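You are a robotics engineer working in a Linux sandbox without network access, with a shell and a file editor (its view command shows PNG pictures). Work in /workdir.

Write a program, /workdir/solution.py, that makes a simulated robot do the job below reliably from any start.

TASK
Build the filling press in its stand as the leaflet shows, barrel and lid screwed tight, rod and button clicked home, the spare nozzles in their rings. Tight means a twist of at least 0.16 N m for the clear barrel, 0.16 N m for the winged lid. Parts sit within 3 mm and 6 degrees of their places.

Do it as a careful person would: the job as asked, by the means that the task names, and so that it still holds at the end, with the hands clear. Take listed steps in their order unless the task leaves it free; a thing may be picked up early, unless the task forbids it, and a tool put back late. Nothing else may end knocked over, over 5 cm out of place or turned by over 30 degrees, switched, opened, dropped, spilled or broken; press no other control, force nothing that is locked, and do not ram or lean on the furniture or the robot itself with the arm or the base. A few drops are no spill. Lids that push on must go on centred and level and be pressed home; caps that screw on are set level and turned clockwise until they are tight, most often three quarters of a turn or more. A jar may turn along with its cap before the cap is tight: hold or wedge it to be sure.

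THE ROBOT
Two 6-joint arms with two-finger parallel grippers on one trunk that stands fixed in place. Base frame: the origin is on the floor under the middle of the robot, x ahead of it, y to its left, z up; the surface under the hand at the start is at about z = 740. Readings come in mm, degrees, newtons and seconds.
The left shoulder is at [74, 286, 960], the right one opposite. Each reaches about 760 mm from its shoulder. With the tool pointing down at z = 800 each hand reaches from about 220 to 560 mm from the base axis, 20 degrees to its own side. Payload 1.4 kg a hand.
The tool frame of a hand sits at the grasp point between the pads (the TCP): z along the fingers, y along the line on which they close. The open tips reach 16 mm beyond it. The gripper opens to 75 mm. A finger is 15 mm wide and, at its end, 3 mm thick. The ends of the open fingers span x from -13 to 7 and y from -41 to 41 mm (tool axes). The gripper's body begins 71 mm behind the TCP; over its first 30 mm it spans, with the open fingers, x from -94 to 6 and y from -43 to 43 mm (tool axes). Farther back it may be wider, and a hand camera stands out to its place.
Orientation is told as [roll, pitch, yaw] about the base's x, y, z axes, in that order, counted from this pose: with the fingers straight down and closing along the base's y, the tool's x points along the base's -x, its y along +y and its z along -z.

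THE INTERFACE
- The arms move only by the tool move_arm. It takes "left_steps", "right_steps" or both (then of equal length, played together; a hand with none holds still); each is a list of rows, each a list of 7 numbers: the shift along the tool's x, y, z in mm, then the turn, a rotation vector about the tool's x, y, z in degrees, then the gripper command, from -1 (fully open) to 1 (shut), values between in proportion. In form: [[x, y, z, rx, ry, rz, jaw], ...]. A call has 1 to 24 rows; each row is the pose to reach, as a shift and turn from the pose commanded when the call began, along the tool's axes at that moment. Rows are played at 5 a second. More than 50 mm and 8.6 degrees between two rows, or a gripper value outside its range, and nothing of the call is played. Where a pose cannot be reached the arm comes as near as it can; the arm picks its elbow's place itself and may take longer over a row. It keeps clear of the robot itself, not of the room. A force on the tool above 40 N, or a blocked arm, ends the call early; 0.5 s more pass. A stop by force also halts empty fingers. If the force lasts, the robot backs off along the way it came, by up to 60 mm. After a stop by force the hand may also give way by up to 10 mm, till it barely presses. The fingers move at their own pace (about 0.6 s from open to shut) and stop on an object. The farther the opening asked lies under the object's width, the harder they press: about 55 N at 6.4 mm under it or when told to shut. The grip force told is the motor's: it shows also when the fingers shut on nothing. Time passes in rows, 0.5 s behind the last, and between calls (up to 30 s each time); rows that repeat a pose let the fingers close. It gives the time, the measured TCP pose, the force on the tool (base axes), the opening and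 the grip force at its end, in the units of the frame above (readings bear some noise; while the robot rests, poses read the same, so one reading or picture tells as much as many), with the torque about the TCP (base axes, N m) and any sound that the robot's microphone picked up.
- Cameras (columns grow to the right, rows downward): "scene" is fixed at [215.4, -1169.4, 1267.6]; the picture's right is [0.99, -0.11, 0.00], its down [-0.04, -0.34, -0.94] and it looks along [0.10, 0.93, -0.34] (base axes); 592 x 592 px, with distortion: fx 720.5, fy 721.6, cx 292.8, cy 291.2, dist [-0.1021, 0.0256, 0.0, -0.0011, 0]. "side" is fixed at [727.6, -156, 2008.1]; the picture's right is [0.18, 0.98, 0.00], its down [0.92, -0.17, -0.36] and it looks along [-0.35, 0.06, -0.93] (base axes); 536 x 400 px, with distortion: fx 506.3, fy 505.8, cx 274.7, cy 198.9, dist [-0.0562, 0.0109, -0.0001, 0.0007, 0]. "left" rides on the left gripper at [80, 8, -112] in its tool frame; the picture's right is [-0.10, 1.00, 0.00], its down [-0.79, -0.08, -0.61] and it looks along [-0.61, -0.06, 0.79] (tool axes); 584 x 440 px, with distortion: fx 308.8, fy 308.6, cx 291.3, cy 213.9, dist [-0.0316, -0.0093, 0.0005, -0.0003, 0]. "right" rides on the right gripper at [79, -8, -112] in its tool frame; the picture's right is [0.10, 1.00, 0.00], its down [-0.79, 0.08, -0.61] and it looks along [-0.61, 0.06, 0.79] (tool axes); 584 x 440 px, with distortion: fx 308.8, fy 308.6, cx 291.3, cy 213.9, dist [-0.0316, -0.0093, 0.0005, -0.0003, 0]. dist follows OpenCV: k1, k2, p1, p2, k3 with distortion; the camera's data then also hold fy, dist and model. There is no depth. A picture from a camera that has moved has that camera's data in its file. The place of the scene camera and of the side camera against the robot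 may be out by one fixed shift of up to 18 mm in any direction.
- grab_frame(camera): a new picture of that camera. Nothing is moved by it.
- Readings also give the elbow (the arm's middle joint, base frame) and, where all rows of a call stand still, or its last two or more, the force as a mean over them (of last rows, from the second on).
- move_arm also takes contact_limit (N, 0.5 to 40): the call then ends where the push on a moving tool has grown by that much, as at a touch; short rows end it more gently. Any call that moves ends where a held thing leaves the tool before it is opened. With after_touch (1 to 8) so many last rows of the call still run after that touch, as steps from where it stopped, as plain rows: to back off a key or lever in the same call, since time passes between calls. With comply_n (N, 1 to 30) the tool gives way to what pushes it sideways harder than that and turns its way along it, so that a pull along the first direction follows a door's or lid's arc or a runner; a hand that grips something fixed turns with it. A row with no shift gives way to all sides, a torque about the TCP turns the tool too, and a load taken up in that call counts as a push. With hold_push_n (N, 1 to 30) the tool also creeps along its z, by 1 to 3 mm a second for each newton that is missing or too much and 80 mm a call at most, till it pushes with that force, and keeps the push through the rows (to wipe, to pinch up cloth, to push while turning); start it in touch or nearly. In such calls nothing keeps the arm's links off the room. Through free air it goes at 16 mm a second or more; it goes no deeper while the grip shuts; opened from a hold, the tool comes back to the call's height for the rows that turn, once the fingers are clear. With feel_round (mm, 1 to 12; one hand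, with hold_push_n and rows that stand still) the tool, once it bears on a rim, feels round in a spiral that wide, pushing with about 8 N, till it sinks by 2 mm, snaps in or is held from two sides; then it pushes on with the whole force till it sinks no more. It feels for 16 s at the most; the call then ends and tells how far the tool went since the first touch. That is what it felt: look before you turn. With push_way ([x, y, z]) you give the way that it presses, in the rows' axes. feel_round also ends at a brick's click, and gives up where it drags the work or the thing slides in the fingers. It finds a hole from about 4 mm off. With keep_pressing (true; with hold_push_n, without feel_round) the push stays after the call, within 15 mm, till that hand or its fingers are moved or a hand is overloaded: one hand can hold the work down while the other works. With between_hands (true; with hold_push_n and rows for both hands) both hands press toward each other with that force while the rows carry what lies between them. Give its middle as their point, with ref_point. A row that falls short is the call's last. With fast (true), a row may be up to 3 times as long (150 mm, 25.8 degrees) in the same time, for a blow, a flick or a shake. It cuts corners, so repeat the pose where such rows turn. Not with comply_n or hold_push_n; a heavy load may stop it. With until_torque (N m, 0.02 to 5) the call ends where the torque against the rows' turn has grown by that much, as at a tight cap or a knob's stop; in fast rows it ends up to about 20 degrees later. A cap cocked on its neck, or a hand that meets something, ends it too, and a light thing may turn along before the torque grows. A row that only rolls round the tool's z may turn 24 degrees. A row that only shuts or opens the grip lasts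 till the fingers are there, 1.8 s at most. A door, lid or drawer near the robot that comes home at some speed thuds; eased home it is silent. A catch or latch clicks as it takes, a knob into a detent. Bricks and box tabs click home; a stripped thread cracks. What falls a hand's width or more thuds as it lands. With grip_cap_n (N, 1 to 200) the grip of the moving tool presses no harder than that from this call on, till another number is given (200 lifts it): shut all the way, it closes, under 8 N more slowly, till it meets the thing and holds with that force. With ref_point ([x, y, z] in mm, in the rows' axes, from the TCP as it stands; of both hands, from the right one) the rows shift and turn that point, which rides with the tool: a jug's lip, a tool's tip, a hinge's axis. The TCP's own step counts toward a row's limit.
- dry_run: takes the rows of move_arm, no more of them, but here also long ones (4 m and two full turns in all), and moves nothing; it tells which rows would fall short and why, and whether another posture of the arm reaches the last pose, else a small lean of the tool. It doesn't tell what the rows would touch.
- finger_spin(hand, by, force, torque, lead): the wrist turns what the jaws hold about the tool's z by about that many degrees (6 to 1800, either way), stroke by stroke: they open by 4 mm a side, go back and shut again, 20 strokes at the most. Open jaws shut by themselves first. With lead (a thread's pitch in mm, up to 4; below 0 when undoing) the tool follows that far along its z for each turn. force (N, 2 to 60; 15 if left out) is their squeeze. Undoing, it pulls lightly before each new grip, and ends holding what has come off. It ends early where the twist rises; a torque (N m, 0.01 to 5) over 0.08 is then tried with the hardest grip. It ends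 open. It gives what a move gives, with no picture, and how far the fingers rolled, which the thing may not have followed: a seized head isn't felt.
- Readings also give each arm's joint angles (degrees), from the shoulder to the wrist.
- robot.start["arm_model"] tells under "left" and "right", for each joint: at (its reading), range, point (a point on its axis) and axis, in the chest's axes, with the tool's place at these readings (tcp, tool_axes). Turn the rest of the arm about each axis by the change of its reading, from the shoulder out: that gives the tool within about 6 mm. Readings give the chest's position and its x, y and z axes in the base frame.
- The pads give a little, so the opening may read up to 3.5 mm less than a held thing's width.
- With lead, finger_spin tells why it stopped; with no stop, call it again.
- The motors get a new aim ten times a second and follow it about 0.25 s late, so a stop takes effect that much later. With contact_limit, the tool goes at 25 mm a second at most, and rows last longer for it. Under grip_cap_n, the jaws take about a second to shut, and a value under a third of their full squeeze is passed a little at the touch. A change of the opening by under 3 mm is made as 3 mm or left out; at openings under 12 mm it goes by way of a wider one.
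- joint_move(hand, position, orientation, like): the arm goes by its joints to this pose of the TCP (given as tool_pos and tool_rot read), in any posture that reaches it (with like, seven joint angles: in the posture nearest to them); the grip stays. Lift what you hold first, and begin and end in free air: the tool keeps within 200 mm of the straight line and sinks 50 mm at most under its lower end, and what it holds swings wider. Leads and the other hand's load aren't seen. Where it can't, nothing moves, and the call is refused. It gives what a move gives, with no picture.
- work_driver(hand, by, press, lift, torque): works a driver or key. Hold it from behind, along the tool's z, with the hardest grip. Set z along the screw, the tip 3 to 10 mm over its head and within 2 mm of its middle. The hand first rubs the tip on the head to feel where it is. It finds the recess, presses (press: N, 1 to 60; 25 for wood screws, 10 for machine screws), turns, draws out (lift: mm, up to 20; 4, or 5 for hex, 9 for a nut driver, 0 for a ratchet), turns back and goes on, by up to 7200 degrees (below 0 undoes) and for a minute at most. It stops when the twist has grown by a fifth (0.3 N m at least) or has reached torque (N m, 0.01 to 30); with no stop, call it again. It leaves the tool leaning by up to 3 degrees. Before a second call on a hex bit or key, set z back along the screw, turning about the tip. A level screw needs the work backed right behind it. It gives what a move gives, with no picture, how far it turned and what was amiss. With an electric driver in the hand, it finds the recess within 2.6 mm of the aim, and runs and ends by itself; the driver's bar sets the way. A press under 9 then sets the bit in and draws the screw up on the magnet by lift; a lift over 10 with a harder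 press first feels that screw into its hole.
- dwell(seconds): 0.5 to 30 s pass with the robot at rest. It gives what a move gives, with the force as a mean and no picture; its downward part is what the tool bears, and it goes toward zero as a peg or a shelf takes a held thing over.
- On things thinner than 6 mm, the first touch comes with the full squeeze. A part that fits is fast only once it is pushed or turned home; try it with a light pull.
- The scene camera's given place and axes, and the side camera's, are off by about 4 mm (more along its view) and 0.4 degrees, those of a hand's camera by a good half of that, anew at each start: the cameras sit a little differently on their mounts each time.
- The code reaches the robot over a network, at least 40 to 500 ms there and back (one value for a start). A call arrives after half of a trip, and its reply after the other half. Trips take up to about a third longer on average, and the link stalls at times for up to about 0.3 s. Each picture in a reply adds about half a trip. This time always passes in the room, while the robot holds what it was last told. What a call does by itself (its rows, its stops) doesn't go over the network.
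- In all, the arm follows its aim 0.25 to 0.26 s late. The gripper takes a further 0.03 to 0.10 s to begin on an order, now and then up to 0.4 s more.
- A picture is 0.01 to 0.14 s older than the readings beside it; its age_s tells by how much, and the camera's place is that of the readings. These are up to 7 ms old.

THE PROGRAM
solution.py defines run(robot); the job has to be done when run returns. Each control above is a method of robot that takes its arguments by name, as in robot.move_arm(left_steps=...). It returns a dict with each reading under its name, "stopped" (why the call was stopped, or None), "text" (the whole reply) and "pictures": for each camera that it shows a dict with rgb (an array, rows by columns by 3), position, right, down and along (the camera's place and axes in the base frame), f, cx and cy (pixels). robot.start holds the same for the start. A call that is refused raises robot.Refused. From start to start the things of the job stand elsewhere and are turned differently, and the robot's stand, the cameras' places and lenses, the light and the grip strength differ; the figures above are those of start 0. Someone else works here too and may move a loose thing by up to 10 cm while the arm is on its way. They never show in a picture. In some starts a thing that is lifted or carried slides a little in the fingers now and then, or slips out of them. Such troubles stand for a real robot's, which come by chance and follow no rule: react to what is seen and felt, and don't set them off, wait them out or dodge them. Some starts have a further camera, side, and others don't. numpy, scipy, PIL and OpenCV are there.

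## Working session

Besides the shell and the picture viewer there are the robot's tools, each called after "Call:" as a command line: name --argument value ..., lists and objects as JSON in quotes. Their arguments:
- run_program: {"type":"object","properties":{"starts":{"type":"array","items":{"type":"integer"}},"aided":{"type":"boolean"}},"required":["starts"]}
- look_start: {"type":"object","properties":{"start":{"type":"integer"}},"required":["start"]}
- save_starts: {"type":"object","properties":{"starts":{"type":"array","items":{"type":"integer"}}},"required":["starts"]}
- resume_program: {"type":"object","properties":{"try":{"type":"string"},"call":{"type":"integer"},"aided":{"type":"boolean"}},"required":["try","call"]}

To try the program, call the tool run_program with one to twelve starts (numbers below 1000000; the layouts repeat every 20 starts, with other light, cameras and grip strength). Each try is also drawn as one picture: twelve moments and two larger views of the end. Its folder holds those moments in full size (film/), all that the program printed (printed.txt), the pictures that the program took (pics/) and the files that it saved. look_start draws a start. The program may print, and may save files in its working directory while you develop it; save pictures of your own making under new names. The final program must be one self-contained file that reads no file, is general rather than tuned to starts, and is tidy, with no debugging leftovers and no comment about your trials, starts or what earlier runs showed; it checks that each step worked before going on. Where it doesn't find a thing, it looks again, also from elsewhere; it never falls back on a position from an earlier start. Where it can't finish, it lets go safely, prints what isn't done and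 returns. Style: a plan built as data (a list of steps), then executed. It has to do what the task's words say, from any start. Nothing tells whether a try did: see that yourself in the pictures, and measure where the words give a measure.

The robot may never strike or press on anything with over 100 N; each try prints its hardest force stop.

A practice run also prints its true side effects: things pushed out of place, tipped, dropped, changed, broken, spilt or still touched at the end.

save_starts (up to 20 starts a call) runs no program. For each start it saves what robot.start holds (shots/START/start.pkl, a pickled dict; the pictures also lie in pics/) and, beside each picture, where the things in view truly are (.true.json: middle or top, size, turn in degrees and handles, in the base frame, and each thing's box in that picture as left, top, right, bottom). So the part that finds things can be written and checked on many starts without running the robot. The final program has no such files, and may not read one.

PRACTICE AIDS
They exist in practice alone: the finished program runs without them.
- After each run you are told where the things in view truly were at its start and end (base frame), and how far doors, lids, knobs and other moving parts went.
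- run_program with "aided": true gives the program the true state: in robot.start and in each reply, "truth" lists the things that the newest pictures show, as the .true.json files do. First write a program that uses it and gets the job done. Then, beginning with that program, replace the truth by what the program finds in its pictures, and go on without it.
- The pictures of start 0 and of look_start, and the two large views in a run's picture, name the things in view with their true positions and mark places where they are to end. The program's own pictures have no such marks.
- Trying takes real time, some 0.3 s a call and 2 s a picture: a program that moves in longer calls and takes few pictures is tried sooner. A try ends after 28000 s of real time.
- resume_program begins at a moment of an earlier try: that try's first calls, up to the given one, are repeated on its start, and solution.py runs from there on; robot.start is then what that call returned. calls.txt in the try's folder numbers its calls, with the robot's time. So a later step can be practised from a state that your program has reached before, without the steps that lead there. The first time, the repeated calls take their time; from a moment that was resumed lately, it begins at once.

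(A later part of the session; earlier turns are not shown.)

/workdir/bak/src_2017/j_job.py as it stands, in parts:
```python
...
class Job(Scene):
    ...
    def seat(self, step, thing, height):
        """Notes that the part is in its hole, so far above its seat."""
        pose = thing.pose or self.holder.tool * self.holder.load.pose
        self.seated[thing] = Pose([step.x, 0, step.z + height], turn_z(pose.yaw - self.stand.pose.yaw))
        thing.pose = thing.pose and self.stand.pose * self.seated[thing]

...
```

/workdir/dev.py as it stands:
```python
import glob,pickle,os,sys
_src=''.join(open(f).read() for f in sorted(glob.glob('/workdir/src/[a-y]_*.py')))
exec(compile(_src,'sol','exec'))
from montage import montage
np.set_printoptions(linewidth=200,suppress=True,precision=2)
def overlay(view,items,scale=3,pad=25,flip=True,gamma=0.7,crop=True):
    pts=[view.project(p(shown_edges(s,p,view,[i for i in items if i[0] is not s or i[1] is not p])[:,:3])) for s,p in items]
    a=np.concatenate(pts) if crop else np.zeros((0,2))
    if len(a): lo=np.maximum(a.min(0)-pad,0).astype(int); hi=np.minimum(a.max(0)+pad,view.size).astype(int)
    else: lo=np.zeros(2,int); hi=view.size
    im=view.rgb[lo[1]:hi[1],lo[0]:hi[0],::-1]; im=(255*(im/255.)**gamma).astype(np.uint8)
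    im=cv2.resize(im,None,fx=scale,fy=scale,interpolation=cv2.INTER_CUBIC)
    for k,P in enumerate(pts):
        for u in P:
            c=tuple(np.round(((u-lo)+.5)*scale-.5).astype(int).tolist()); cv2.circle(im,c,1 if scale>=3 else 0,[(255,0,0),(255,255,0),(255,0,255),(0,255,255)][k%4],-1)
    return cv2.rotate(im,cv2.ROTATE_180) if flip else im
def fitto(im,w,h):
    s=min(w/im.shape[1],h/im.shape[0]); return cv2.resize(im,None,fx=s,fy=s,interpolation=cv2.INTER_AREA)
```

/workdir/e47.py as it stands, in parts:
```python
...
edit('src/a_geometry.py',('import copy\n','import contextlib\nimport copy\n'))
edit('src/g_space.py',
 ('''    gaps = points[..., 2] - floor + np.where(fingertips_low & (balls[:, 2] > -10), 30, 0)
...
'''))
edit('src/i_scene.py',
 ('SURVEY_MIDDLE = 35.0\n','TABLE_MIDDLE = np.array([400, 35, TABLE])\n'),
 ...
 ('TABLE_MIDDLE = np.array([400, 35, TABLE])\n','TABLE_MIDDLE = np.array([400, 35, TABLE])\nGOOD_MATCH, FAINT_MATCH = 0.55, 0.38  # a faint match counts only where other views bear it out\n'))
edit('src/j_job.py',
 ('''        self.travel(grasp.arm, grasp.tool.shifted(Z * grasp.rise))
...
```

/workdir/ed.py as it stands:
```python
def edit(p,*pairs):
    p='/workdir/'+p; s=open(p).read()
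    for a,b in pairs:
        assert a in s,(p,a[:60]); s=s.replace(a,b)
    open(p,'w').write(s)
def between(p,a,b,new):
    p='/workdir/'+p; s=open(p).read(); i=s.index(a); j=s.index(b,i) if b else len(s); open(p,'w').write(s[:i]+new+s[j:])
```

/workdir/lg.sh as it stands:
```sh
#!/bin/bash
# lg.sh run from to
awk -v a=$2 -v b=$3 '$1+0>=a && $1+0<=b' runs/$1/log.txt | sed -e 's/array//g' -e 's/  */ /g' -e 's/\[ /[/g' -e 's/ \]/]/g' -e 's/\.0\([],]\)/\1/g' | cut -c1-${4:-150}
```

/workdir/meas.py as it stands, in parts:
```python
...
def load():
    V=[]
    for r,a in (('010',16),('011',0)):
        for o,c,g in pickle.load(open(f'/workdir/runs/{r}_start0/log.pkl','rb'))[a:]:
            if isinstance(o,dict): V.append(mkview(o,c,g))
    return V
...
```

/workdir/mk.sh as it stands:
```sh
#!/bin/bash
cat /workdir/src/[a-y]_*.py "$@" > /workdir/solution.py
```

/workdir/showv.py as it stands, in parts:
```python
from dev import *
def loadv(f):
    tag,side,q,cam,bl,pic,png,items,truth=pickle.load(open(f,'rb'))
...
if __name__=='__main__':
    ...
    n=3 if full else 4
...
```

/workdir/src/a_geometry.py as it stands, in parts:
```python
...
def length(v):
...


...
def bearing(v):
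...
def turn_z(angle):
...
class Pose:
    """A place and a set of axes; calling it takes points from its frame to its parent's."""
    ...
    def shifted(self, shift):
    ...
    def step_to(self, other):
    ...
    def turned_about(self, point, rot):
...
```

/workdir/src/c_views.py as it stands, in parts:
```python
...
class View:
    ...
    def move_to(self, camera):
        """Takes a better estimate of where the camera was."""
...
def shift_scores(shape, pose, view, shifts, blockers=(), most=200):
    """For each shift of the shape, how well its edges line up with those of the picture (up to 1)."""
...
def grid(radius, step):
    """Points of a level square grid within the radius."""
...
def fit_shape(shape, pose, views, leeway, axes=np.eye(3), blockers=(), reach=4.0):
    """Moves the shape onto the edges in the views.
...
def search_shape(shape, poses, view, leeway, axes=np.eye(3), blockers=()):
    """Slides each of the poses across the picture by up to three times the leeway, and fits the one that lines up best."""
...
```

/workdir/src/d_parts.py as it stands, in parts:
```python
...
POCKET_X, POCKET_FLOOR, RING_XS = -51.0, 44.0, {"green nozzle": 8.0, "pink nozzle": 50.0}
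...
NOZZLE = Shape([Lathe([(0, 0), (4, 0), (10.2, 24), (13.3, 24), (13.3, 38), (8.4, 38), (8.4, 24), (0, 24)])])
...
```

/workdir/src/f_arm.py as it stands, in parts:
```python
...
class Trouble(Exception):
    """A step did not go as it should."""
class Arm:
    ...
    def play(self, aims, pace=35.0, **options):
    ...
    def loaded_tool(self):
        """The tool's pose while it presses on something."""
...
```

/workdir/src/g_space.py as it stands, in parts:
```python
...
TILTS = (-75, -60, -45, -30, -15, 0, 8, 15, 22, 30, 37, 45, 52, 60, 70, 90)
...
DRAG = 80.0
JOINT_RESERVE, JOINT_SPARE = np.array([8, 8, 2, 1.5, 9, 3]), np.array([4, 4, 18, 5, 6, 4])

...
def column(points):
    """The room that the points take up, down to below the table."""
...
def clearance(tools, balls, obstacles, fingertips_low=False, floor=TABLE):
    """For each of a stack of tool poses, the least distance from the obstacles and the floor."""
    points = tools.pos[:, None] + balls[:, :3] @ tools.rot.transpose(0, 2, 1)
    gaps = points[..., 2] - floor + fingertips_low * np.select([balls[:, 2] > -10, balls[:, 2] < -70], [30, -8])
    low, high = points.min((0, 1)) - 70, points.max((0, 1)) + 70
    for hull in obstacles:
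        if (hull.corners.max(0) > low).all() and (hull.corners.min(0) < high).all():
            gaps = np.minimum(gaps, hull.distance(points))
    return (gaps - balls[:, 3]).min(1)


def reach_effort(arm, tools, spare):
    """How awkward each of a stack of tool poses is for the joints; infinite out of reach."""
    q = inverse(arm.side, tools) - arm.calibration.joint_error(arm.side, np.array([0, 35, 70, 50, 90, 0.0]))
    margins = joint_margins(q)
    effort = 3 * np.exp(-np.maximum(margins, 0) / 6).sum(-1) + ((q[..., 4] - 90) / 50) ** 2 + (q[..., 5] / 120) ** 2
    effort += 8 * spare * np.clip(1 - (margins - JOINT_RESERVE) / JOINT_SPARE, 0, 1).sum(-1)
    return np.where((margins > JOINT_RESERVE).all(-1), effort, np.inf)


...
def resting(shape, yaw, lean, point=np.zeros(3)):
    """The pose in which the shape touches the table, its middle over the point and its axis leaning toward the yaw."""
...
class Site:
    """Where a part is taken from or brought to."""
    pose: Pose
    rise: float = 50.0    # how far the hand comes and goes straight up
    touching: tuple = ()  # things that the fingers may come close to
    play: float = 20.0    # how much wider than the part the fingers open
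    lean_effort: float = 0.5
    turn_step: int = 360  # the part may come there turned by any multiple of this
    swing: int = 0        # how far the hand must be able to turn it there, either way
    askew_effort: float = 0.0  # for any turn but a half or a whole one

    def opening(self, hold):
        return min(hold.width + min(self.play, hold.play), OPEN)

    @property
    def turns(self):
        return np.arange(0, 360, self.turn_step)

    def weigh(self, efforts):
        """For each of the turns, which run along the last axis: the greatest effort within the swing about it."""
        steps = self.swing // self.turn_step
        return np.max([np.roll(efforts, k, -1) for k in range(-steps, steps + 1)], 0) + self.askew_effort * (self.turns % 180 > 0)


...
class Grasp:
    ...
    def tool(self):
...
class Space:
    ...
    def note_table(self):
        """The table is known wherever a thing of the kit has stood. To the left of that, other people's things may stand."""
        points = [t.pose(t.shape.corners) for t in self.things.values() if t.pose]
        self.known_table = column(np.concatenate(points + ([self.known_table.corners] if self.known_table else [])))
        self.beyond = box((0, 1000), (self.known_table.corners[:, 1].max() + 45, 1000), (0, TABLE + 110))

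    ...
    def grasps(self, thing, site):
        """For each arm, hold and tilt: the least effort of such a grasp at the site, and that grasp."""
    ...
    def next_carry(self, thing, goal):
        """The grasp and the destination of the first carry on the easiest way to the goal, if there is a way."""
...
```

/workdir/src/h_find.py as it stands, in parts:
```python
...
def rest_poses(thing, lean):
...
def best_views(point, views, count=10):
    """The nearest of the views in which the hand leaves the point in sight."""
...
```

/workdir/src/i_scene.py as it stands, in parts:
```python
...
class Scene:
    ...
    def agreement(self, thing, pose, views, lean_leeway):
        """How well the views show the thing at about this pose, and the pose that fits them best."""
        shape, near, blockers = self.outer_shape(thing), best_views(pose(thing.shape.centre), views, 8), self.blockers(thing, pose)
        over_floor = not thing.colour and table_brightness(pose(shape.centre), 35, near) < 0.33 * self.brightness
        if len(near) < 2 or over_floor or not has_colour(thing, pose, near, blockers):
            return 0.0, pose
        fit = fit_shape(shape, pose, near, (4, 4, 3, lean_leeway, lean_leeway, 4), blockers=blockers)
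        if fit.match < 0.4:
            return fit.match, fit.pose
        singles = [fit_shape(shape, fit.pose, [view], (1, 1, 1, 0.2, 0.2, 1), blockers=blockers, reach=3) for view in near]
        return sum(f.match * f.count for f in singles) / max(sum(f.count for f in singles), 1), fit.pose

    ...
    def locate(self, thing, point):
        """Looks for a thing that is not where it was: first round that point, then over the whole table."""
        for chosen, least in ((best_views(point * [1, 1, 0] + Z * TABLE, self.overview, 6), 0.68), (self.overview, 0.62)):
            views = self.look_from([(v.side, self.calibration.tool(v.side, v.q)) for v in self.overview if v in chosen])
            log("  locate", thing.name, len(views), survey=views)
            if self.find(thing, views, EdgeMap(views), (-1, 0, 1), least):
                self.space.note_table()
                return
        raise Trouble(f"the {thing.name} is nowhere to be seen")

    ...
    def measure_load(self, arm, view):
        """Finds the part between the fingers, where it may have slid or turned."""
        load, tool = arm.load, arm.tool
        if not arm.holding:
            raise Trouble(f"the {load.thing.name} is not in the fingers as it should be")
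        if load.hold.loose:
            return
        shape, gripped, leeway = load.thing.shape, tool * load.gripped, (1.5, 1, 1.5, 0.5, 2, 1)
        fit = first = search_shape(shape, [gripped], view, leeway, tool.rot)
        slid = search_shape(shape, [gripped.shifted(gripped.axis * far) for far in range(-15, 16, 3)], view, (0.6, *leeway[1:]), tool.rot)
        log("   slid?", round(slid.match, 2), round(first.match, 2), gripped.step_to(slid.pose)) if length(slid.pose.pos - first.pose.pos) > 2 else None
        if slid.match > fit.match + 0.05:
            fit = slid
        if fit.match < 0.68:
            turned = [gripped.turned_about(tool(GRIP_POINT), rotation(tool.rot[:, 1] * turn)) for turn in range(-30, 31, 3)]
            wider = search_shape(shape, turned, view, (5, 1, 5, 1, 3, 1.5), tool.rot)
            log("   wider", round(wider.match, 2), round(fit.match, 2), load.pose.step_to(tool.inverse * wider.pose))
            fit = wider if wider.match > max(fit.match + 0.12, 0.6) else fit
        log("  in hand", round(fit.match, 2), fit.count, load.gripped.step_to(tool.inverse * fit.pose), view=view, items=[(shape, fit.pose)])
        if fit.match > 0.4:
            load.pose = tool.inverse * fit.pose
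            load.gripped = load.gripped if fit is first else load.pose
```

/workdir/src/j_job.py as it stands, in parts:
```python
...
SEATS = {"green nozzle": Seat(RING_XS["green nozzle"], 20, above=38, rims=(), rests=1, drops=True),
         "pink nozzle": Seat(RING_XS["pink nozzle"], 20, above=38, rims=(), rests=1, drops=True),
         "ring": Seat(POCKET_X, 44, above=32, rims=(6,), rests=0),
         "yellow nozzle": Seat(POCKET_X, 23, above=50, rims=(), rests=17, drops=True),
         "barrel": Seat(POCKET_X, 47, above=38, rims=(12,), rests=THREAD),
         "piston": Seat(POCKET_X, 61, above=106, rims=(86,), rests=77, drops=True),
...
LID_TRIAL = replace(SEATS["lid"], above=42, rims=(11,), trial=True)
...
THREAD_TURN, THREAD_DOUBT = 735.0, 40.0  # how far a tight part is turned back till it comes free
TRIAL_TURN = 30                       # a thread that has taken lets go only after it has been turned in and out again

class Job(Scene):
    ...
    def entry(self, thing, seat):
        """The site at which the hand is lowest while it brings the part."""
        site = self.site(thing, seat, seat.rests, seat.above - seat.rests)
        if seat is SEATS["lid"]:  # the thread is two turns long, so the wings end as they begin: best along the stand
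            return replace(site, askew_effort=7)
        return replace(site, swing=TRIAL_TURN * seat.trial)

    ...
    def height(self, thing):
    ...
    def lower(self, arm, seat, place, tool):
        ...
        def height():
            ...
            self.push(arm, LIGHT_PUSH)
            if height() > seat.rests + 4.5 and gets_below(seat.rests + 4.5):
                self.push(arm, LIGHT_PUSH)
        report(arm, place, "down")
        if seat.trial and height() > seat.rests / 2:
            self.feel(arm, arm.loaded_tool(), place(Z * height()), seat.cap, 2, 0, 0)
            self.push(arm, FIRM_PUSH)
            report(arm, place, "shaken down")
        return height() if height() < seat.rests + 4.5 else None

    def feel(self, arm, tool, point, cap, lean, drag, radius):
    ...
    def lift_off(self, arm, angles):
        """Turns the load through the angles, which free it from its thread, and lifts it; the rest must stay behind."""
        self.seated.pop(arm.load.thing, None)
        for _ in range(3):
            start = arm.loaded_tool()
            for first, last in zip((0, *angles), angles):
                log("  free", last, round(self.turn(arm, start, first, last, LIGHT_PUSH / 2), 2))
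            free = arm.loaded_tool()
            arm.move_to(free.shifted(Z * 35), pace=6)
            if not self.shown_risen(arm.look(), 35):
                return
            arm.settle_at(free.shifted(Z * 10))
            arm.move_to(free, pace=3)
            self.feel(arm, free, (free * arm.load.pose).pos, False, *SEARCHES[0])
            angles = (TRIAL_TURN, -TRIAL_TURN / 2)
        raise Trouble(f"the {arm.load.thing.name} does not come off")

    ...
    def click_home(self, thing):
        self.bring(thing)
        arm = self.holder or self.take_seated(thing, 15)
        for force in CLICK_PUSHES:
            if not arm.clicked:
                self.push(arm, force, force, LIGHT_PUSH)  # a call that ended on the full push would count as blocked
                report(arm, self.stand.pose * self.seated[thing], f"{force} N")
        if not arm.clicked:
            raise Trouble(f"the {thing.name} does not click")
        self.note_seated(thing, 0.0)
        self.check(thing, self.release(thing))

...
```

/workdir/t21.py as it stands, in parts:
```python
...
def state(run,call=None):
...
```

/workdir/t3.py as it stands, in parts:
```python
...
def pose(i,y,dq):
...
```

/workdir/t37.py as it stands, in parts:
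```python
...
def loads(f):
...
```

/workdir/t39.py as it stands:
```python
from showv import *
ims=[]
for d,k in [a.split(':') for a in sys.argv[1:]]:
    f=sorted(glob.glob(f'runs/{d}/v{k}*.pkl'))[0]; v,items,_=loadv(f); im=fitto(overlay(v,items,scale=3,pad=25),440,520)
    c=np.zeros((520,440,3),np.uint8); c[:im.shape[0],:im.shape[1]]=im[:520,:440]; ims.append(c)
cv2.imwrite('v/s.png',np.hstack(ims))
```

View /workdir/v/s.png

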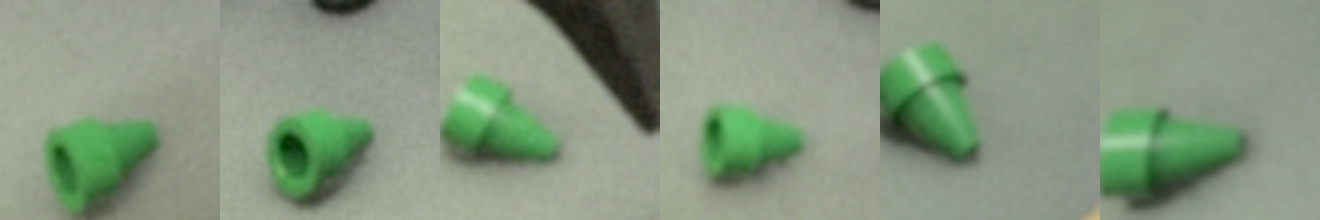

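```bash
cd /workdir && cat > t48.py <<'EOF'
from t37 import *
run,c,name='049_start26',116,'green nozzle'
j=state(run,c); V,T=loads(f'runs/{run}/s{c}.pkl'); t=j.things[name]; j.brightness=0
p=resting(NOZZLE,95,69,np.array([544,254,0.])).shifted(-Z*3)
m,q=j.agreement(t,p,V,0.3); print(m,p.step_to(q)); near=best_views(q(NOZZLE.centre),V,8); ims=[]
for v in near:
    f=search_shape(NOZZLE,[q.turned_about(q(NOZZLE.centre),turn_z(a)) for a in range(-30,31,6)],v,(3,3,3,1,1,5)); print(v.side,round(f.match,2),f.count,q.step_to(f.pose)); ims.append(cv2.resize(overlay(v,[(NOZZLE,q)],pad=10),(220,220)))
cv2.imwrite('v/s.png',np.hstack(ims))
print([round(bearing(p.axis)) for p in rest_poses(t,69)][:4])
EOF
python3 t48.py
```

```text
0.496 [ 0.39 -1.22 -1.59  0.13  0.01 -3.85]
left 0.83 172 [ 4.85 -2.51  1.51 -0.35  0.02 -1.41]
left 0.73 172 [ 4.81 -0.53  2.29  0.07 -0.    0.32]
left 0.66 174 [ 3.88 -2.24  3.03 -0.23  0.02 -1.07]
left 0.65 158 [ 5.45  1.45 -1.75 -0.18  0.11  9.25]
right 0.7 163 [ 5.45  0.74  3.05 -0.51 -0.02  0.49]
right 0.66 160 [ 7.12 -0.38  3.02 -0.49 -0.03  0.88]
[0, 11, 21, 32]
```

```bash
cd /workdir && cat > e48.py <<'EOF'
from ed import *
edit('src/g_space.py',
 ('balls[:, 2] < -70], [30, -8])','balls[:, 0] < -60], [30, -8])'),
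 ('np.array([4, 4, 18, 5, 6, 4])','np.array([8, 8, 36, 10, 12, 8])'),
 ('effort += 8 * spare * np.clip(1 - (margins - JOINT_RESERVE) / JOINT_SPARE, 0, 1).sum(-1)','effort += 8 * spare * (np.clip(1 - (margins - JOINT_RESERVE) / JOINT_SPARE, 0, 1) ** 2).sum(-1)'))
edit('src/i_scene.py',
 ('''        fit = fit_shape(shape, pose, near, (4, 4, 3, lean_leeway, lean_leeway, 4), blockers=blockers)
''','''        leeway = (4, 4, 3, lean_leeway, lean_leeway, 4)
        fit = fit_shape(shape, pose, near, leeway, blockers=blockers)
        if thing.colour and fit.match < 0.7:  # it may have caught on the wrong edges
            shifts = np.concatenate([grid(9, 1.5) + Z * up for up in range(-4, 5, 2)])
            scores = sum(shift_scores(shape, fit.pose, view, shifts, blockers, most=60) for view in near)
            again = fit_shape(shape, fit.pose.shifted(shifts[scores.argmax()]), near, leeway, blockers=blockers)
            fit = again if again.match > fit.match else fit
'''),
 ('(self.overview, 0.62)','(self.overview, 0.52)'),
 ('''[gripped.shifted(gripped.axis * far) for far in range(-15, 16, 3)]''','''[gripped.shifted(-Z * far) for far in range(0, 16, 3)]'''))
edit('src/j_job.py',
 ('''        return height() if height() < seat.rests + 4.5 else None
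''','''        x, y, z = (place.inverse * arm.loaded_tool() * arm.load.pose).pos
        return z if z < seat.rests + 4.5 and np.hypot(x, y) < 5 else None
'''),
 ('''        if not arm.clicked:
            raise Trouble(f"the {thing.name} does not click")
''','''        if not arm.clicked:
            del self.seated[thing]
            arm.play([arm.q])
            arm.move_to(arm.tool.shifted(Z * (SEATS[thing.name].above - 40)))
            raise Trouble(f"the {thing.name} does not click")
'''))
EOF
python3 e48.py; python3 t48.py | head -1; grep -h "   down at" runs/04[3-9]*/log.txt | sed 's/.*at \[//; s/\].*//' | awk '{d=sqrt($1*$1+$2*$2); if(d>3) print d,$3}' | sort -n | tr '\n' ';'; python3 - <<'EOF'
import glob,json,numpy as np
for k in range(20):
    for f in glob.glob(f'/workdir/shots/{k}/pics/*scene*.true.json'):
        j=json.load(open(f)); j=j.get('things',j) if isinstance(j,dict) else j
        for t in j:
            if t['name']=='press stand':
                a=np.radians(t['yaw']); c=np.array(t['centre'][:2]); print(k,c,round(t['yaw']),(c-41*np.array([np.cos(a),np.sin(a)])).round(),end=' | ')
EOF
```

```text
0.7164328657314629 [ 4.97 -2.96  1.79 -0.13 -0.01 -3.68]
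3.10161 6.1;3.40147 15.4;3.48281 5.8;3.49285 5.8;3.53836 0.6;3.64966 13.6;3.75366 -1.7;3.86264 0.5;3.91152 1.6;3.96611 -0.3;4.02616 6.2;4.10366 -1.2;4.60435 5.4;4.73814 75.;4.993 -0.9;5.72451 77.1;5.77754 -0.1;5.80517 6.3;6.21691 75.9;6.37887 4.1;7.65572 76.;9.92975 80.3;11.9013 76.9;0 [446. -48.] 84 [442. -89.] | 1 [489.  44.] 75 [478.   4.] | 2 [ 477. -115.] -90 [477. -74.] | 3 [516.  73.] -107 [528. 112.] | 4 [667.  38.] -95 [671.  79.] | 5 [577. -15.] -90 [577.  26.] | 6 [531.  63.] -77 [522. 103.] | 7 [540. -41.] 82 [534. -82.] | 8 [ 367. -160.] -75 [ 356. -120.] | 9 [495.  94.] -84 [491. 135.] | 10 [531.  39.] -86 [528.  80.] | 11 [608.  73.] -93 [610. 114.] | 12 [474. 155.] 99 [480. 115.] | 13 [565.  24.] 105 [576. -16.] | 14 [529.  -6.] 89 [528. -47.] | 15 [575. -33.] -94 [578.   8.] | 16 [ 473. -180.] -80 [ 466. -140.] | 17 [515. -19.] -90 [515.  22.] | 18 [550. -68.] -93 [552. -27.] | 19 [457. -29.] -95 [461.  12.] | 
```

```bash
cd /workdir && for f in runs/04[3-9]*/log.txt; do grep -B6 -A4 "   down at" $f | awk -v f=$f '{a[NR]=$0} END{for(i=1;i<=NR;i++) if(a[i] ~ /down at/){s=a[i]; sub(/.*at \[/,"",s); sub(/\].*/,"",s); split(s,p," "); if(sqrt(p[1]^2+p[2]^2)>7){print f; for(k=i-6;k<=i+4;k++) print a[k]}}}'; done | sed 's/  */ /g' | cut -c1-110
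```

```text
runs/044_start4/log.txt
571 glance 0 80
571 measure stand 0.87 765 [ 0.37 -1.38 1.97 -0.1 0.06 -0.83]
571 refined 0.76 376 [0.11 0.17 0.02]
576 over at [ 1.2 -0.3 90.1] lean [ 0.1 -0.1] yaw -0.1 F [-0.6 0.3 0.4]
577 touch at [ 2.1 2.7 85.6] lean [ 1.1 -0.5] yaw -0.1 F [ 0.4 0.1 -1.7]
578 rocked at [ -3.8 -12.7 58.7] lean [-3.8 0.6] yaw 0.1 F [-0.6 -0.1 -0.4]
582 down at [ -5. -10.8 76.9] lean [-0.2 -0.1] yaw 0.2 F [-0.4 -0.3 0.6]
590 glance 0 80
590 measure stand 0.68 902 [ 1.49 -1.01 0.25 0.16 0.04 -0.46]
590 refined 0.54 371 [-0.28 -0.08 -0.4 ]
590 check piston 0.85 39 [ 1.01 0.03 1.12 0.09 -0.11 -0.02]
runs/044_start42/log.txt
427 in hand 0.81 210 [-0.13 0.46 1.62 -0.12 0.72 0.2 ]
430 in hand 0.8 209 [-0.35 0.52 2.03 -0.1 0.55 0.17]
430 measure stand 0.86 467 [ 1.16 -1.58 1.3 0.36 0.3 0.4 ]
439 over at [-1. -1.6 88.1] lean [-0.5 -0.2] yaw 0.1 F [ 0.1 -0.3 0.8]
440 touch at [-0.2 -1.9 84.3] lean [-0.2 0.1] yaw 0.0 F [ 0.6 0.3 -0.8]
441 rocked at [ 3.9 -8.8 66.1] lean [-3. -1.3] yaw -0.1 F [0. 0.1 0.4]
443 down at [ 3.1 -7. 76. ] lean [0.1 0.1] yaw 0.0 F [-0.5 -0.2 1. ]
447 measure stand 0.83 601 [-1.19 1.48 1.56 0.32 0.15 -0.13]
447 check piston 0.6 265 [-0.23 0.65 0.42 -0.13 0.03 0.04]
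447 truth ([476.0, -74.0, 812.0], [801.0, 824.0], -93.0, 0)
447 ===== click_home rod
runs/046_start64/log.txt
701 glance 0 80
701 measure stand 0.88 756 [ 0.37 1.4 1.82 -0.17 0.07 0.1 ]
701 refined 0.83 350 [-0.28 -1.68 0.52]
709 over at [ 0.6 -1.1 87.7] lean [-0.5 0.1] yaw 0.0 F [0.1 0.3 0.7]
710 touch at [ 0.9 3.3 85.4] lean [ 0.5 -0.2] yaw 0.1 F [ 0.4 -0. 0.2]
711 rocked at [ -4.9 -12.6 53.6] lean [-4.9 1. ] yaw 0.5 F [-0. -0.3 0.9]
716 down at [-4.6 -8.8 80.3] lean [ 0.2 -0.1] yaw 0.1 F [-0.2 -0.2 0.3]
724 glance 0 40
724 measure stand 0.84 485 [-0.09 0.1 1.59 -0.14 0.19 -0.2 ]
724 refined 0.83 378 [-0.08 -1.17 0.5 ]
724 check piston 0.82 33 [ 0.46 -0.35 0.54 0. 0.06 -0.02]
```

```bash
cd /workdir && cat > e49.py <<'EOF'
from ed import *
edit('src/j_job.py',
 ('''        x, y, z = (place.inverse * arm.loaded_tool() * arm.load.pose).pos
        return z if z < seat.rests + 4.5 and np.hypot(x, y) < 5 else None
''','''        return height() if height() < seat.rests + 4.5 else None
'''))
EOF
python3 e49.py; cat > t49.py <<'EOF'
from t21 import *
j=state('049_start64',527); S=j.stand
j.space.leaflets=[]
for t in j.things.values():
    if t is not S and t not in j.seated: t.pose=None
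spots={'lid':(450,-180),'piston':(450,-180),'button':(450,-180),'barrel':(450,-180),'rod':(450,-180)}
for px,py in ((600,0),(640,0),(680,0),(700,0),(640,80),(680,80),(700,80),(680,160),(720,160),(330,0),(300,100),(300,-150)):
    S.pose=Pose([px,py,740],turn_z(-90))*Pose([-POCKET_X,0,0])
    for t,seat in j.seated.items(): t.pose=S.pose*seat
    out=[]
    for n,seat in (('barrel',SEATS['barrel']),('lid',LID_TRIAL),('piston',SEATS['piston']),('rod',SEATS['rod']),('lid',SEATS['lid']),('button',SEATS['button'])):
        t=j.things[n]; keep=t.pose; goal=j.entry(t,seat); best=None
        e,g=j.space.grasps(t,goal)
        t.pose=resting(t.shape,0,0,np.array([450,200,0.])); k,_=j.space.grasps(t,Site(t.pose,turn_step=15)); t.pose=keep
        tot=e+k; i=tot.argmin(); out.append('%s %s/%s'%(n,TILTS[i%len(TILTS)],round(tot[i]) if np.isfinite(tot[i]) else 'inf'))
    print(px,py,out,flush=True)
EOF
python3 t49.py
```

```text
600 0 ['barrel 45/8', 'lid 45/9', 'piston 45/5', 'rod 52/6', 'lid 45/13', 'button 45/6']
640 0 ['barrel 52/11', 'lid -75/inf', 'piston 52/8', 'rod 60/8', 'lid 52/17', 'button 52/10']
680 0 ['barrel 60/14', 'lid -75/inf', 'piston -75/inf', 'rod 70/11', 'lid -75/inf', 'button -75/inf']
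700 0 ['barrel 60/17', 'lid -75/inf', 'piston -75/inf', 'rod 70/12', 'lid -75/inf', 'button -75/inf']
640 80 ['barrel 45/8', 'lid 52/17', 'piston 45/5', 'rod 52/6', 'lid 45/13', 'button 45/7']
680 80 ['barrel 52/11', 'lid -75/inf', 'piston 52/9', 'rod 60/9', 'lid 52/18', 'button 52/12']
700 80 ['barrel 52/14', 'lid -75/inf', 'piston 52/16', 'rod 60/11', 'lid -75/inf', 'button -75/inf']
680 160 ['barrel 45/9', 'lid 52/19', 'piston 45/7', 'rod 52/8', 'lid 52/15', 'button 52/9']
720 160 ['barrel 52/14', 'lid -75/inf', 'piston 52/14', 'rod 60/11', 'lid -75/inf', 'button -75/inf']
330 0 ['barrel 0/0', 'lid 8/0', 'piston 8/0', 'rod 15/1', 'lid 8/0', 'button 8/0']
300 100 ['barrel 0/0', 'lid 0/0', 'piston 0/0', 'rod 8/0', 'lid 0/0', 'button 8/0']
300 -150 ['barrel 22/2', 'lid 30/2', 'piston 22/2', 'rod 30/2', 'lid 30/2', 'button 30/2']
```

```bash
cd /workdir && for d in 046_start26 046_start30 049_start64 049_start25 046_start27; do echo $d $(du -sm runs/$d | cut -f1)MB pics $(ls runs/$d/pics | wc -l) calls $(wc -l < runs/$d/calls.txt) $(grep -c locate runs/$d/log.txt) locates; tail -2 runs/$d/calls.txt; tail -c 300 runs/$d/printed.txt | tail -2; done; free -m; ls runs/049_start64 | grep -v -E "^(st|v|s)[0-9]"; dmesg 2>/dev/null | tail -5; cat /sys/fs/cgroup/memory.events /sys/fs/cgroup/memory.max /sys/fs/cgroup/memory.peak 2>/dev/null
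```

```text
046_start26 104MB pics 270 calls 469 13 locates
468 939.1 s dwell
469 939.5 s grab_frame
barrel: the barrel is never where it was seen
046_start30 129MB pics 344 calls 847 14 locates
846 1780.6 s dwell
847 1781.0 s grab_frame
barrel: the fingers missed the barrel
barrel: the barrel is never where it was seen
049_start64 113MB pics 358 calls 930 14 locates
929 1587.9 s dwell
930 1588.1 s grab_frame
barrel: the left arm did not get there: stopped in row 2 (left hand): the force on the tool passed its limit at 40 N (the readings are from after the stop); the commanded pose is now the measured one
lid: no grasp on the lid suits its seat
049_start25 141MB pics 314 calls 1104 2 locates
1103 1737.2 s move_arm
1104 1743.1 s move_arm
The filling press is built.
calls 1104 real 1252 cpu 153 MB 465
046_start27 147MB pics 318 calls 1261 3 locates
1260 2061.8 s grab_frame
1261 2065.9 s move_arm
The filling press is built.
calls 1261 real 1462 cpu 163 MB 459
               total        used        free      shared  buff/cache   available
Mem:            3984         364        3459          13         388        3619
Swap:              0           0           0
calls.txt
film
film.png
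log.txt
pics
printed.txt
solution.py
```

```bash
cd /workdir && cat > e50.py <<'EOF'
from ed import *
edit('src/g_space.py',
 ('''        self.known_table = column(np.concatenate(points + ([self.known_table.corners] if self.known_table else [])))
''','''        if self.known_table:
            points.append(self.known_table.corners[self.known_table.hull.vertices])
        self.known_table = column(np.concatenate(points))
'''),
 ('''    swing: int = 0        # how far the hand must be able to turn it there, either way
''','''    swing: tuple = (0,)   # the clockwise turns that the hand must be able to give it there
'''),
 ('''        steps = self.swing // self.turn_step
        return np.max([np.roll(efforts, k, -1) for k in range(-steps, steps + 1)], 0) + self.askew_effort * (self.turns % 180 > 0)
''','''        steps = range(min(self.swing) // self.turn_step, max(self.swing) // self.turn_step + 1)
        return np.max([np.roll(efforts, k, -1) for k in steps], 0) + self.askew_effort * (self.turns % 180 > 0)
'''))
edit('src/j_job.py',
 ('TRIAL_TURN = 30                       # a thread','TRIAL_TURNS = (30, -15)               # a thread'),
 ('(TRIAL_TURN, -TRIAL_TURN / 2)','TRIAL_TURNS'),
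 ('return replace(site, swing=TRIAL_TURN * seat.trial)','return replace(site, swing=TRIAL_TURNS) if seat.trial else site'))
EOF
python3 e50.py; python3 t49.py | head -9; python3 - <<'EOF'
from t21 import *
j=state('049_start64',527)
for k in range(20): j.space.note_table()
print(len(j.space.known_table.corners))
t=j.things['lid']; g,d=j.space.next_carry(t,j.entry(t,LID_TRIAL)); print(g and (g.hold.fingertips,g.arm.side,d.pose.pos))
EOF
./mk.sh x_job.py
```

```text
600 0 ['barrel 45/8', 'lid 45/8', 'piston 45/5', 'rod 52/6', 'lid 45/13', 'button 45/6']
640 0 ['barrel 52/11', 'lid 52/24', 'piston 52/8', 'rod 60/8', 'lid 52/17', 'button 52/10']
680 0 ['barrel 60/14', 'lid -75/inf', 'piston -75/inf', 'rod 70/11', 'lid -75/inf', 'button -75/inf']
700 0 ['barrel 60/17', 'lid -75/inf', 'piston -75/inf', 'rod 70/12', 'lid -75/inf', 'button -75/inf']
640 80 ['barrel 45/8', 'lid 45/8', 'piston 45/5', 'rod 52/6', 'lid 45/13', 'button 45/7']
680 80 ['barrel 52/11', 'lid -75/inf', 'piston 52/9', 'rod 60/9', 'lid 52/18', 'button 52/12']
700 80 ['barrel 52/14', 'lid -75/inf', 'piston 52/16', 'rod 60/11', 'lid -75/inf', 'button -75/inf']
680 160 ['barrel 45/9', 'lid 52/17', 'piston 45/7', 'rod 52/8', 'lid 52/15', 'button 52/9']
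720 160 ['barrel 52/14', 'lid -75/inf', 'piston 52/14', 'rod 60/11', 'lid -75/inf', 'button -75/inf']
1738
(16.5, 'left', array([654.05,  83.73, 882.  ]))Traceback (most recent call last):
  File "/workdir/t49.py", line 16, in <module>
    print(px,py,out,flush=True)
    ~~~~~^^^^^^^^^^^^^^^^^^^^^^
BrokenPipeError: [Errno 32] Broken pipe
Exception ignored on flushing sys.stdout:
BrokenPipeError: [Errno 32] Broken pipe
```

```bash
cd /workdir && for s in 30 31 25; do echo == $s; grep -B7 -E "TROUBLE" runs/049_start$s/log.txt | sed -e 's/array//g' -e 's/  */ /g' | grep -v -E "=====|truth|^--" | cut -c1-150; done | tail -62
```

```text
== 30
186 check yellow nozzle 0.9 147 [-0.77 0.5 1.21 -0.29 -0.04 0.14]
186 take barrel right tilt 60 70 False [ 497.7 -174.41 760.55] ('relay', ([400., 50., 740.]), np.True_)
191 measure barrel 0.63 372 [ 2.38 1.99 -0.34 0.24 -0.04 -0.84] 0.59
196 grip [ 1.08 -0.49 1.06] [0.87 0.3 1.26] 40.5
197 >> stopped in row 5 (right hand): the held thing left the tool; the commanded pose is now the measured one
197 TROUBLE the right arm did not get there: stopped in row 5 (right hand): the held thing left the tool; the commanded pose is now the measured one
795 touch at [0.7 0.3 9. ] lean [ 0.1 -0.1] yaw 3.0 F [ 0.5 -0.1 -0.9]
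796 rocked at [0.5 1.9 3.8] lean [-0.5 -0.5] yaw 2.9 F [-0.4 -0.5 -2.1]
797 down at [1.9 1.3 4.2] lean [-0.3 -0.4] yaw 2.8 F [ 0.1 -0.3 -3.1]
798 turned 30 left 690 [0.1]
801 stroke left 37 3.5
806 measure lid 0.8 315 [ 1.82 -3.97 0.48 0.15 0.13 -0.64] 0.8
811 off 40 [ 20.43 -13.35 43.07 -3.38 -5.19 -0.16] [-5.38 1.72 0.5 ] [ 0.03 0.68 -1.83 7.61 0. 0.19]
811 TROUBLE the fingers did not get round the lid
846 stroke left 30 3.5
851 measure lid 0.83 320 [ 1.18 -3.15 -0.6 0.05 0.03 1.87] 0.83
857 grip [-0.24 0.21 0.92] [0.05 0.6 0.99] 47.9
860 turned 125 left 316 [0.18 0.09 0.24]
863 stroke left 22 3.5
868 measure lid 0.78 325 [ 4.07 -4.99 1.72 0.04 0.09 0.01] 0.78
873 off 40 [ 26.32 -14.26 36.38 -3.42 -6.22 -0.03] [-6.37 2.4 0.47] [-0.03 1.16 -3.4 9.7 -0.01 0.1 ]
873 TROUBLE the fingers did not get round the lid
== 31
142 grip [-0.47 -0.34 0.17] [-0.58 -2.11 -0.51] 49.0
145 in hand 0.85 352 [ 0.88 -0.29 -0.12 -0.23 0.5 0.1 ]
149 in hand 0.89 352 [ 0.93 -0.28 -0.21 -0.24 0.37 0.01]
151 put down [-1.27 -0.01 0.46 -0.16 0.32 0.19]
153 take ring left tilt 30 7.5 False [373.64 -50.04 740. ] to goal
158 measure ring 0.97 373 [ 2.93 -2.99 1.51 -0.1 0.18 0.31] 0.97
165 off 0 [ 1.81 -2.63 6.07 -0.71 -0.52 -0.03] [ 0.69 -0.48 -2.91] [-0.06 1.17 0.16 0.27 0.02 -0.12]
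165 TROUBLE the fingers did not get round the ring
== 25
422 turned 80 left -65 [0.19 0.15 0.3 0.26 0.21 0.12 0.2 0.15 0.21 0.18 0.25 0.23 0.22 0.39]
425 stroke left 37 70
429 measure stand 0.49 356 [ 0.1 6.23 -0.03 0.01 0. -0.63] 0.49
448 locate stand 6
448 find stand [0.65 0.4 0. ] None ([577.0, -15.0, 765.0], [740.0, 790.0], -90.0, 0)
522 locate stand 24
522 find stand [0.66 0. 0. ] (([569.55, -15.69, 765. ]), 0) ([577.0, -15.0, 765.0], [740.0, 790.0], -90.0, 0)
522 TROUBLE the stand was not seen where it had been
817 stroke left 60 16.5
822 measure lid 0.88 308 [ 3.22 -3.31 -1.2 0.02 0.31 -0.3 ] 0.88
826 grip [ 0.64 0.58 -0.27] [1.02 0.47 0.6 ] 20.0
829 turned 120 left 102 [0.24 0.17 0.11]
832 stroke left 52 3.5
837 measure lid 0.82 280 [ 5.01 -3.05 0.06 -0.01 0.14 6.8 ] 0.82
842 off 40 [-17.72 13.96 26.22 0.47 0.43 0.08] [-1.5 0.68 -0.6 ] [-0.03 1.95 -4.75 2.36 -0.33 -0.23]
842 TROUBLE the fingers did not get round the lid
1019 measure stand 0.74 752 [-0.29 -0.05 -0.08 0.18 0.35 0.11] 0.74
1019 refined 0.65 333 [-0.37 -0.92 -0.86]
1025 over at [ 1.7 -4.9 14.4] lean [-0.2 -0.2] yaw 0.1 F [ 0.7 0.1 -0.7]
1026 touch at [ 0.6 -2.8 10.8] lean [0.7 0.5] yaw 0.1 F [ 0.3 -0. -0.5]
1027 rocked at [ 0.3 -3.2 10.9] lean [0.2 0.3] yaw 0.1 F [ 0.1 -0. -3. ]
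1028 rocked at [-0.2 -3.7 11.1] lean [0.1 0.4] yaw 0.1 F [ 0.2 -0.2 -3. ]
1029 rocked at [ 1.3 -1.7 10.6] lean [0.4 0.6] yaw 0.1 F [-0.7 0. -2.9]
1031 TROUBLE the button does not go into its hole
```

```bash
cd /workdir && python3 - <<'EOF'
from t21 import *
from showv import loadv
for run,call in (('049_start30',806),('049_start30',811),('049_start30',868),('049_start30',873),('049_start30',851),('049_start25',842)):
    j=state(run,call); print(call,j.arms['left'].aim)
# all views: wrist pitch seen above 78
R=[]
for f in glob.glob('runs/04[4-9]*/v*_measure_*.pkl'):
    tag,side,q,*_=pickle.load(open(f,'rb'))
    s=f[:f.index('/v')]+'/st%s.pkl'%f.split('/v')[1].split('_')[0]
    if q[3]>70 and os.path.exists(s):
        aim=pickle.load(open(s,'rb'))['arms'][side][0]
        if length((aim-q)[[0,4,5]])<2: R.append((*aim,(aim-q)[3]))
R=np.array(R); print(len(R)); print(R[np.argsort(-R[:,3])][:22].round(0))
EOF
python3 t39.py 049_start25:429_measure 049_start31:158_measure 049_start25:1019_refined
```

```text
806 [ 32.83  57.78  28.47  85.47 126.17  86.04]
811 [ 33.13  60.13  23.24  88.18 126.07  85.58]
868 [ 27.42  57.76  26.63  83.06 109.44  68.94]
873 [ 27.69  64.34  13.94  89.57 109.29  69.37]
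851 [ 29.5   42.87  55.45  60.27 113.74  55.98]
842 [ 37.93  69.73  14.45  79.06 136.79  72.76]
169
[[ 28.  62.  24.  86. 111.  83.   7.]
 [ 24.  59.  26.  86. 108.  59.  -1.]
 [ 24.  59.  26.  86. 108.  59.  -1.]
 [ 24.  60.  29.  86. 109.  70.   0.]
 [ 26.  56.  29.  86. 116.  67.   0.]
 [ 26.  56.  29.  86. 116.  67.   0.]
 [ 29.  52.  42.  86.  78. -80.   0.]
 [ 28.  52.  42.  86.  78. -80.   0.]
 [ 33.  58.  28.  85. 126.  86.   4.]
 [ 29.  52.  43.  85.  78. -80.  -0.]
 [ 26.  50.  42.  85.  71. -75.  -0.]
 [ 26.  50.  42.  85.  71. -75.  -0.]
 [ 30.  62.  24.  85. 119.  71.   0.]
 [ 27.  58.  33.  85. 118.  77.  -1.]
 [ 26.  49.  44.  84.  71. -74.  -1.]
 [ 26.  49.  44.  84.  71. -74.  -1.]
 [ 22.  61.  27.  84.  68. -72.   3.]
 [ 20.  62.  25.  84.  62. -72.   2.]
 [ 30.  62.  26.  84. 120.  73.  -1.]
 [ 29.  51.  44.  84.  78. -75.  -0.]
 [ 38.  60.  27.  84. 112.  65.  -0.]
 [ 32.  55.  38.  83. 133.  80.  -0.]]
```

View /workdir/v/s.png

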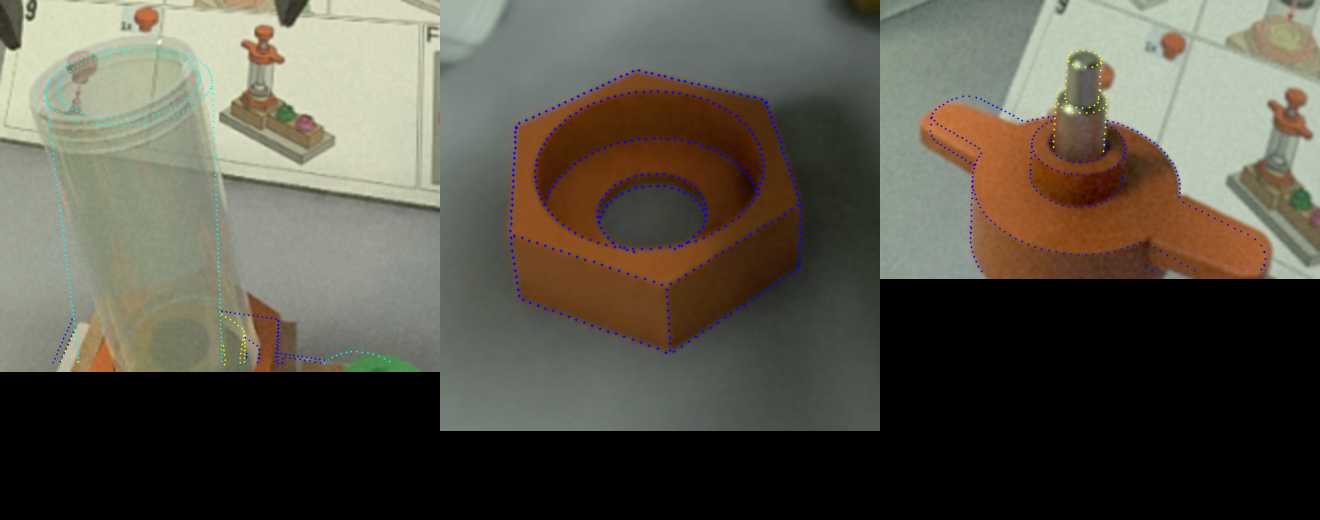

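```bash
cd /workdir && ./lg.sh 049_start25 255 640 210 | grep -v -E "glance|refined|in hand|slid|locate|find" | head -70
```

```text
262 over at [-1.5 -3.8 13.6] lean [-0.8 0.4] yaw -0.0 F [0.3 -0. 0.6]
263 touch at [-0.2 -1.6 6.9] lean [-0.4 0.1] yaw -0.0 F [0.4 -0.1 0.1]
264 down at [0.3 -1.1 7.2] lean [0.1 -0.1] yaw -0.0 F [-0.1 -0. -3.]
265 turned 30 left 690 [0.21]
268 stroke left 37 70
272 measure stand 0.71 492 [1.19 -2.26 -1.02 -0.27 -0.12 0.03] 0.64
277 grip [-0.35 0.04 0.64] [-0.37 1.53 -1.31] 39.8
279 turned 90 left 600 [0.19 0.22]
282 stroke left 37 70
290 measure stand 0.77 824 [-1.49 -0.05 -0.2 0.03 0.13 -0.55] 0.77
295 grip [-0.5 0.09 1.15] [-0.24 0.6 2.06] 39.8
297 turned 90 left 510 [0.14 0.12]
300 stroke left 37 70
308 measure stand 0.79 804 [0.4 0.17 -0.45 0.04 0.12 0.01] 0.79
315 grip [-0.3 -0.31 -0.81] [-0.22 0.1 -0.18] 39.8
317 turned 90 left 420 [0.07 0.2]
320 stroke left 37 70
324 measure stand 0.66 421 [0.77 -0.27 0.27 -0.08 -0.02 0.5] 0.66
330 grip [-0.76 0.47 -0.75] [-0.93 -1.03 1.98] 39.8
332 turned 90 left 330 [0.16 0.1]
335 stroke left 37 70
343 measure stand 0.77 824 [-0.94 0.18 -0.45 -0.05 0.02 -0.34] 0.77
347 grip [0.11 -0.34 -0.27] [0.21 -0.74 1.41] 39.8
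350 turned 95 left 235 [0.14 0.16 0.18]
353 stroke left 45 70
362 measure stand 0.85 865 [0.4 -0.05 -0.52 0.07 0.1 0.03] 0.85
365 grip [0.17 0.55 0.65] [0.85 -1.02 5.52] 40.3
368 turned 110 left 125 [0.22 0.22 0.22]
371 stroke left 45 70
379 measure stand 0.86 881 [0.66 0.57 -0.3 0.05 0.08 0.15] 0.86
384 grip [-0.66 -0.85 -0.48] [-1.82 -2.23 -0.68] 40.0
396 turned 110 left 15 [0.17 0.18 0.19 0.2 0.26 0.19 0.2 0.13 0.23 0.17 0.2 0.21]
399 stroke left 37 70
403 measure stand 0.65 434 [-1.64 -0.98 -1.37 -0.01 -0.04 0.52] 0.65
408 grip [0.26 0.14 -0.75] [1.45 0.62 1.6] 39.8
422 turned 80 left -65 [0.19 0.15 0.3 0.26 0.21 0.12 0.2 0.15 0.21 0.18 0.25 0.23 0.22 0.39]
425 stroke left 37 70
429 measure stand 0.49 356 [0.1 6.23 -0.03 0.01 0. -0.63] 0.49
522 TROUBLE the stand was not seen where it had been
527 stroke right 45 70
535 measure stand 0.45 616 [1.05 -0.22 -0.5 0.04 0.05 -0.27] 0.45
541 grip [1.27 -0.72 -0.34] [1.75 -0.41 -0.36] 40.3
555 turned 70 left -135 [0.17 0.24 0.34 0.16 0.21 0.18 0.25 0.19 0.21 0.19 0.35 0.33 0.42 0.48]
558 stroke right 45 70
566 measure stand 0.71 605 [-0.54 -0.42 -0.39 0.04 0.21 -0.18] 0.71
569 grip [0.73 -0.43 -0.11] [0.82 -0.54 -0.82] 40.3
573 turned 12 left -147 [0.34 0.55 0.63 0.85]
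582 measure stand 0.87 321 [-0.57 0.03 -0.14 0.07 0.21 -0.84] 0.87
582 check barrel 0.7 261 [0.92 -0.33 -0.03 0.3 0.03 6.5]
582 truth ([577, 25, 837], [787, 887], 110, 0)
582 ===== try_thread lid
582 take lid left tilt 37 3.5 False [379.98 -98.51 740.] to goal
588 measure lid 0.79 351 [-1.96 -1.56 1.76 -0.04 0.16 0.4] 0.79
595 grip [-0.31 -0.3 0.23] [-0.12 -0.09 0.65] 47.8
602 measure stand 0.77 580 [-1.9 0.76 0.3 -0.15 0.25 0.65] 0.77
606 over at [4.4 7.9 15.9] lean [-0.1 0.2] yaw -87.0 F [0.6 -0.4 -1.]
607 touch at [5.1 10.8 9.9] lean [0.4 -0.3] yaw -86.8 F [0.9 -0.4 -1.8]
612 over at [-0.4 -1.4 14.8] lean [-0.4 0.1] yaw -87.0 F [0.2 -0.3 0.3]
613 touch at [1.7 2.4 7.8] lean [0.6 -0.3] yaw -86.9 F [0.4 -0. -1.3]
614 down at [0.5 2.5 6.4] lean [0.2 -0.1] yaw -86.9 F [-0.6 -0.3 -2.9]
616 shaken down at [2.4 2.7 5.5] lean [0.4 -0.2] yaw -87.1 F [-0.3 0.2 -4.8]
616 thread takes True ([577, 25, 837], [787, 887], 110, 0)
617 free 30 0.19
618 free -15.0 -0.13
621 risen? 0.6 229 0.39 166
627 put down [0.55 -0.62 1.3 -0.26 -0.22 0.02]
629 truth ([356, -102, 776], [764, 789], 179, 1)
629 ===== set_in piston
629 take piston right tilt 45 14 False [498.84 -177.12 740.] to goal
634 measure piston 0.87 269 [4.06 3.73 -2.07 0.05 0.06 -0.] 0.87
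```

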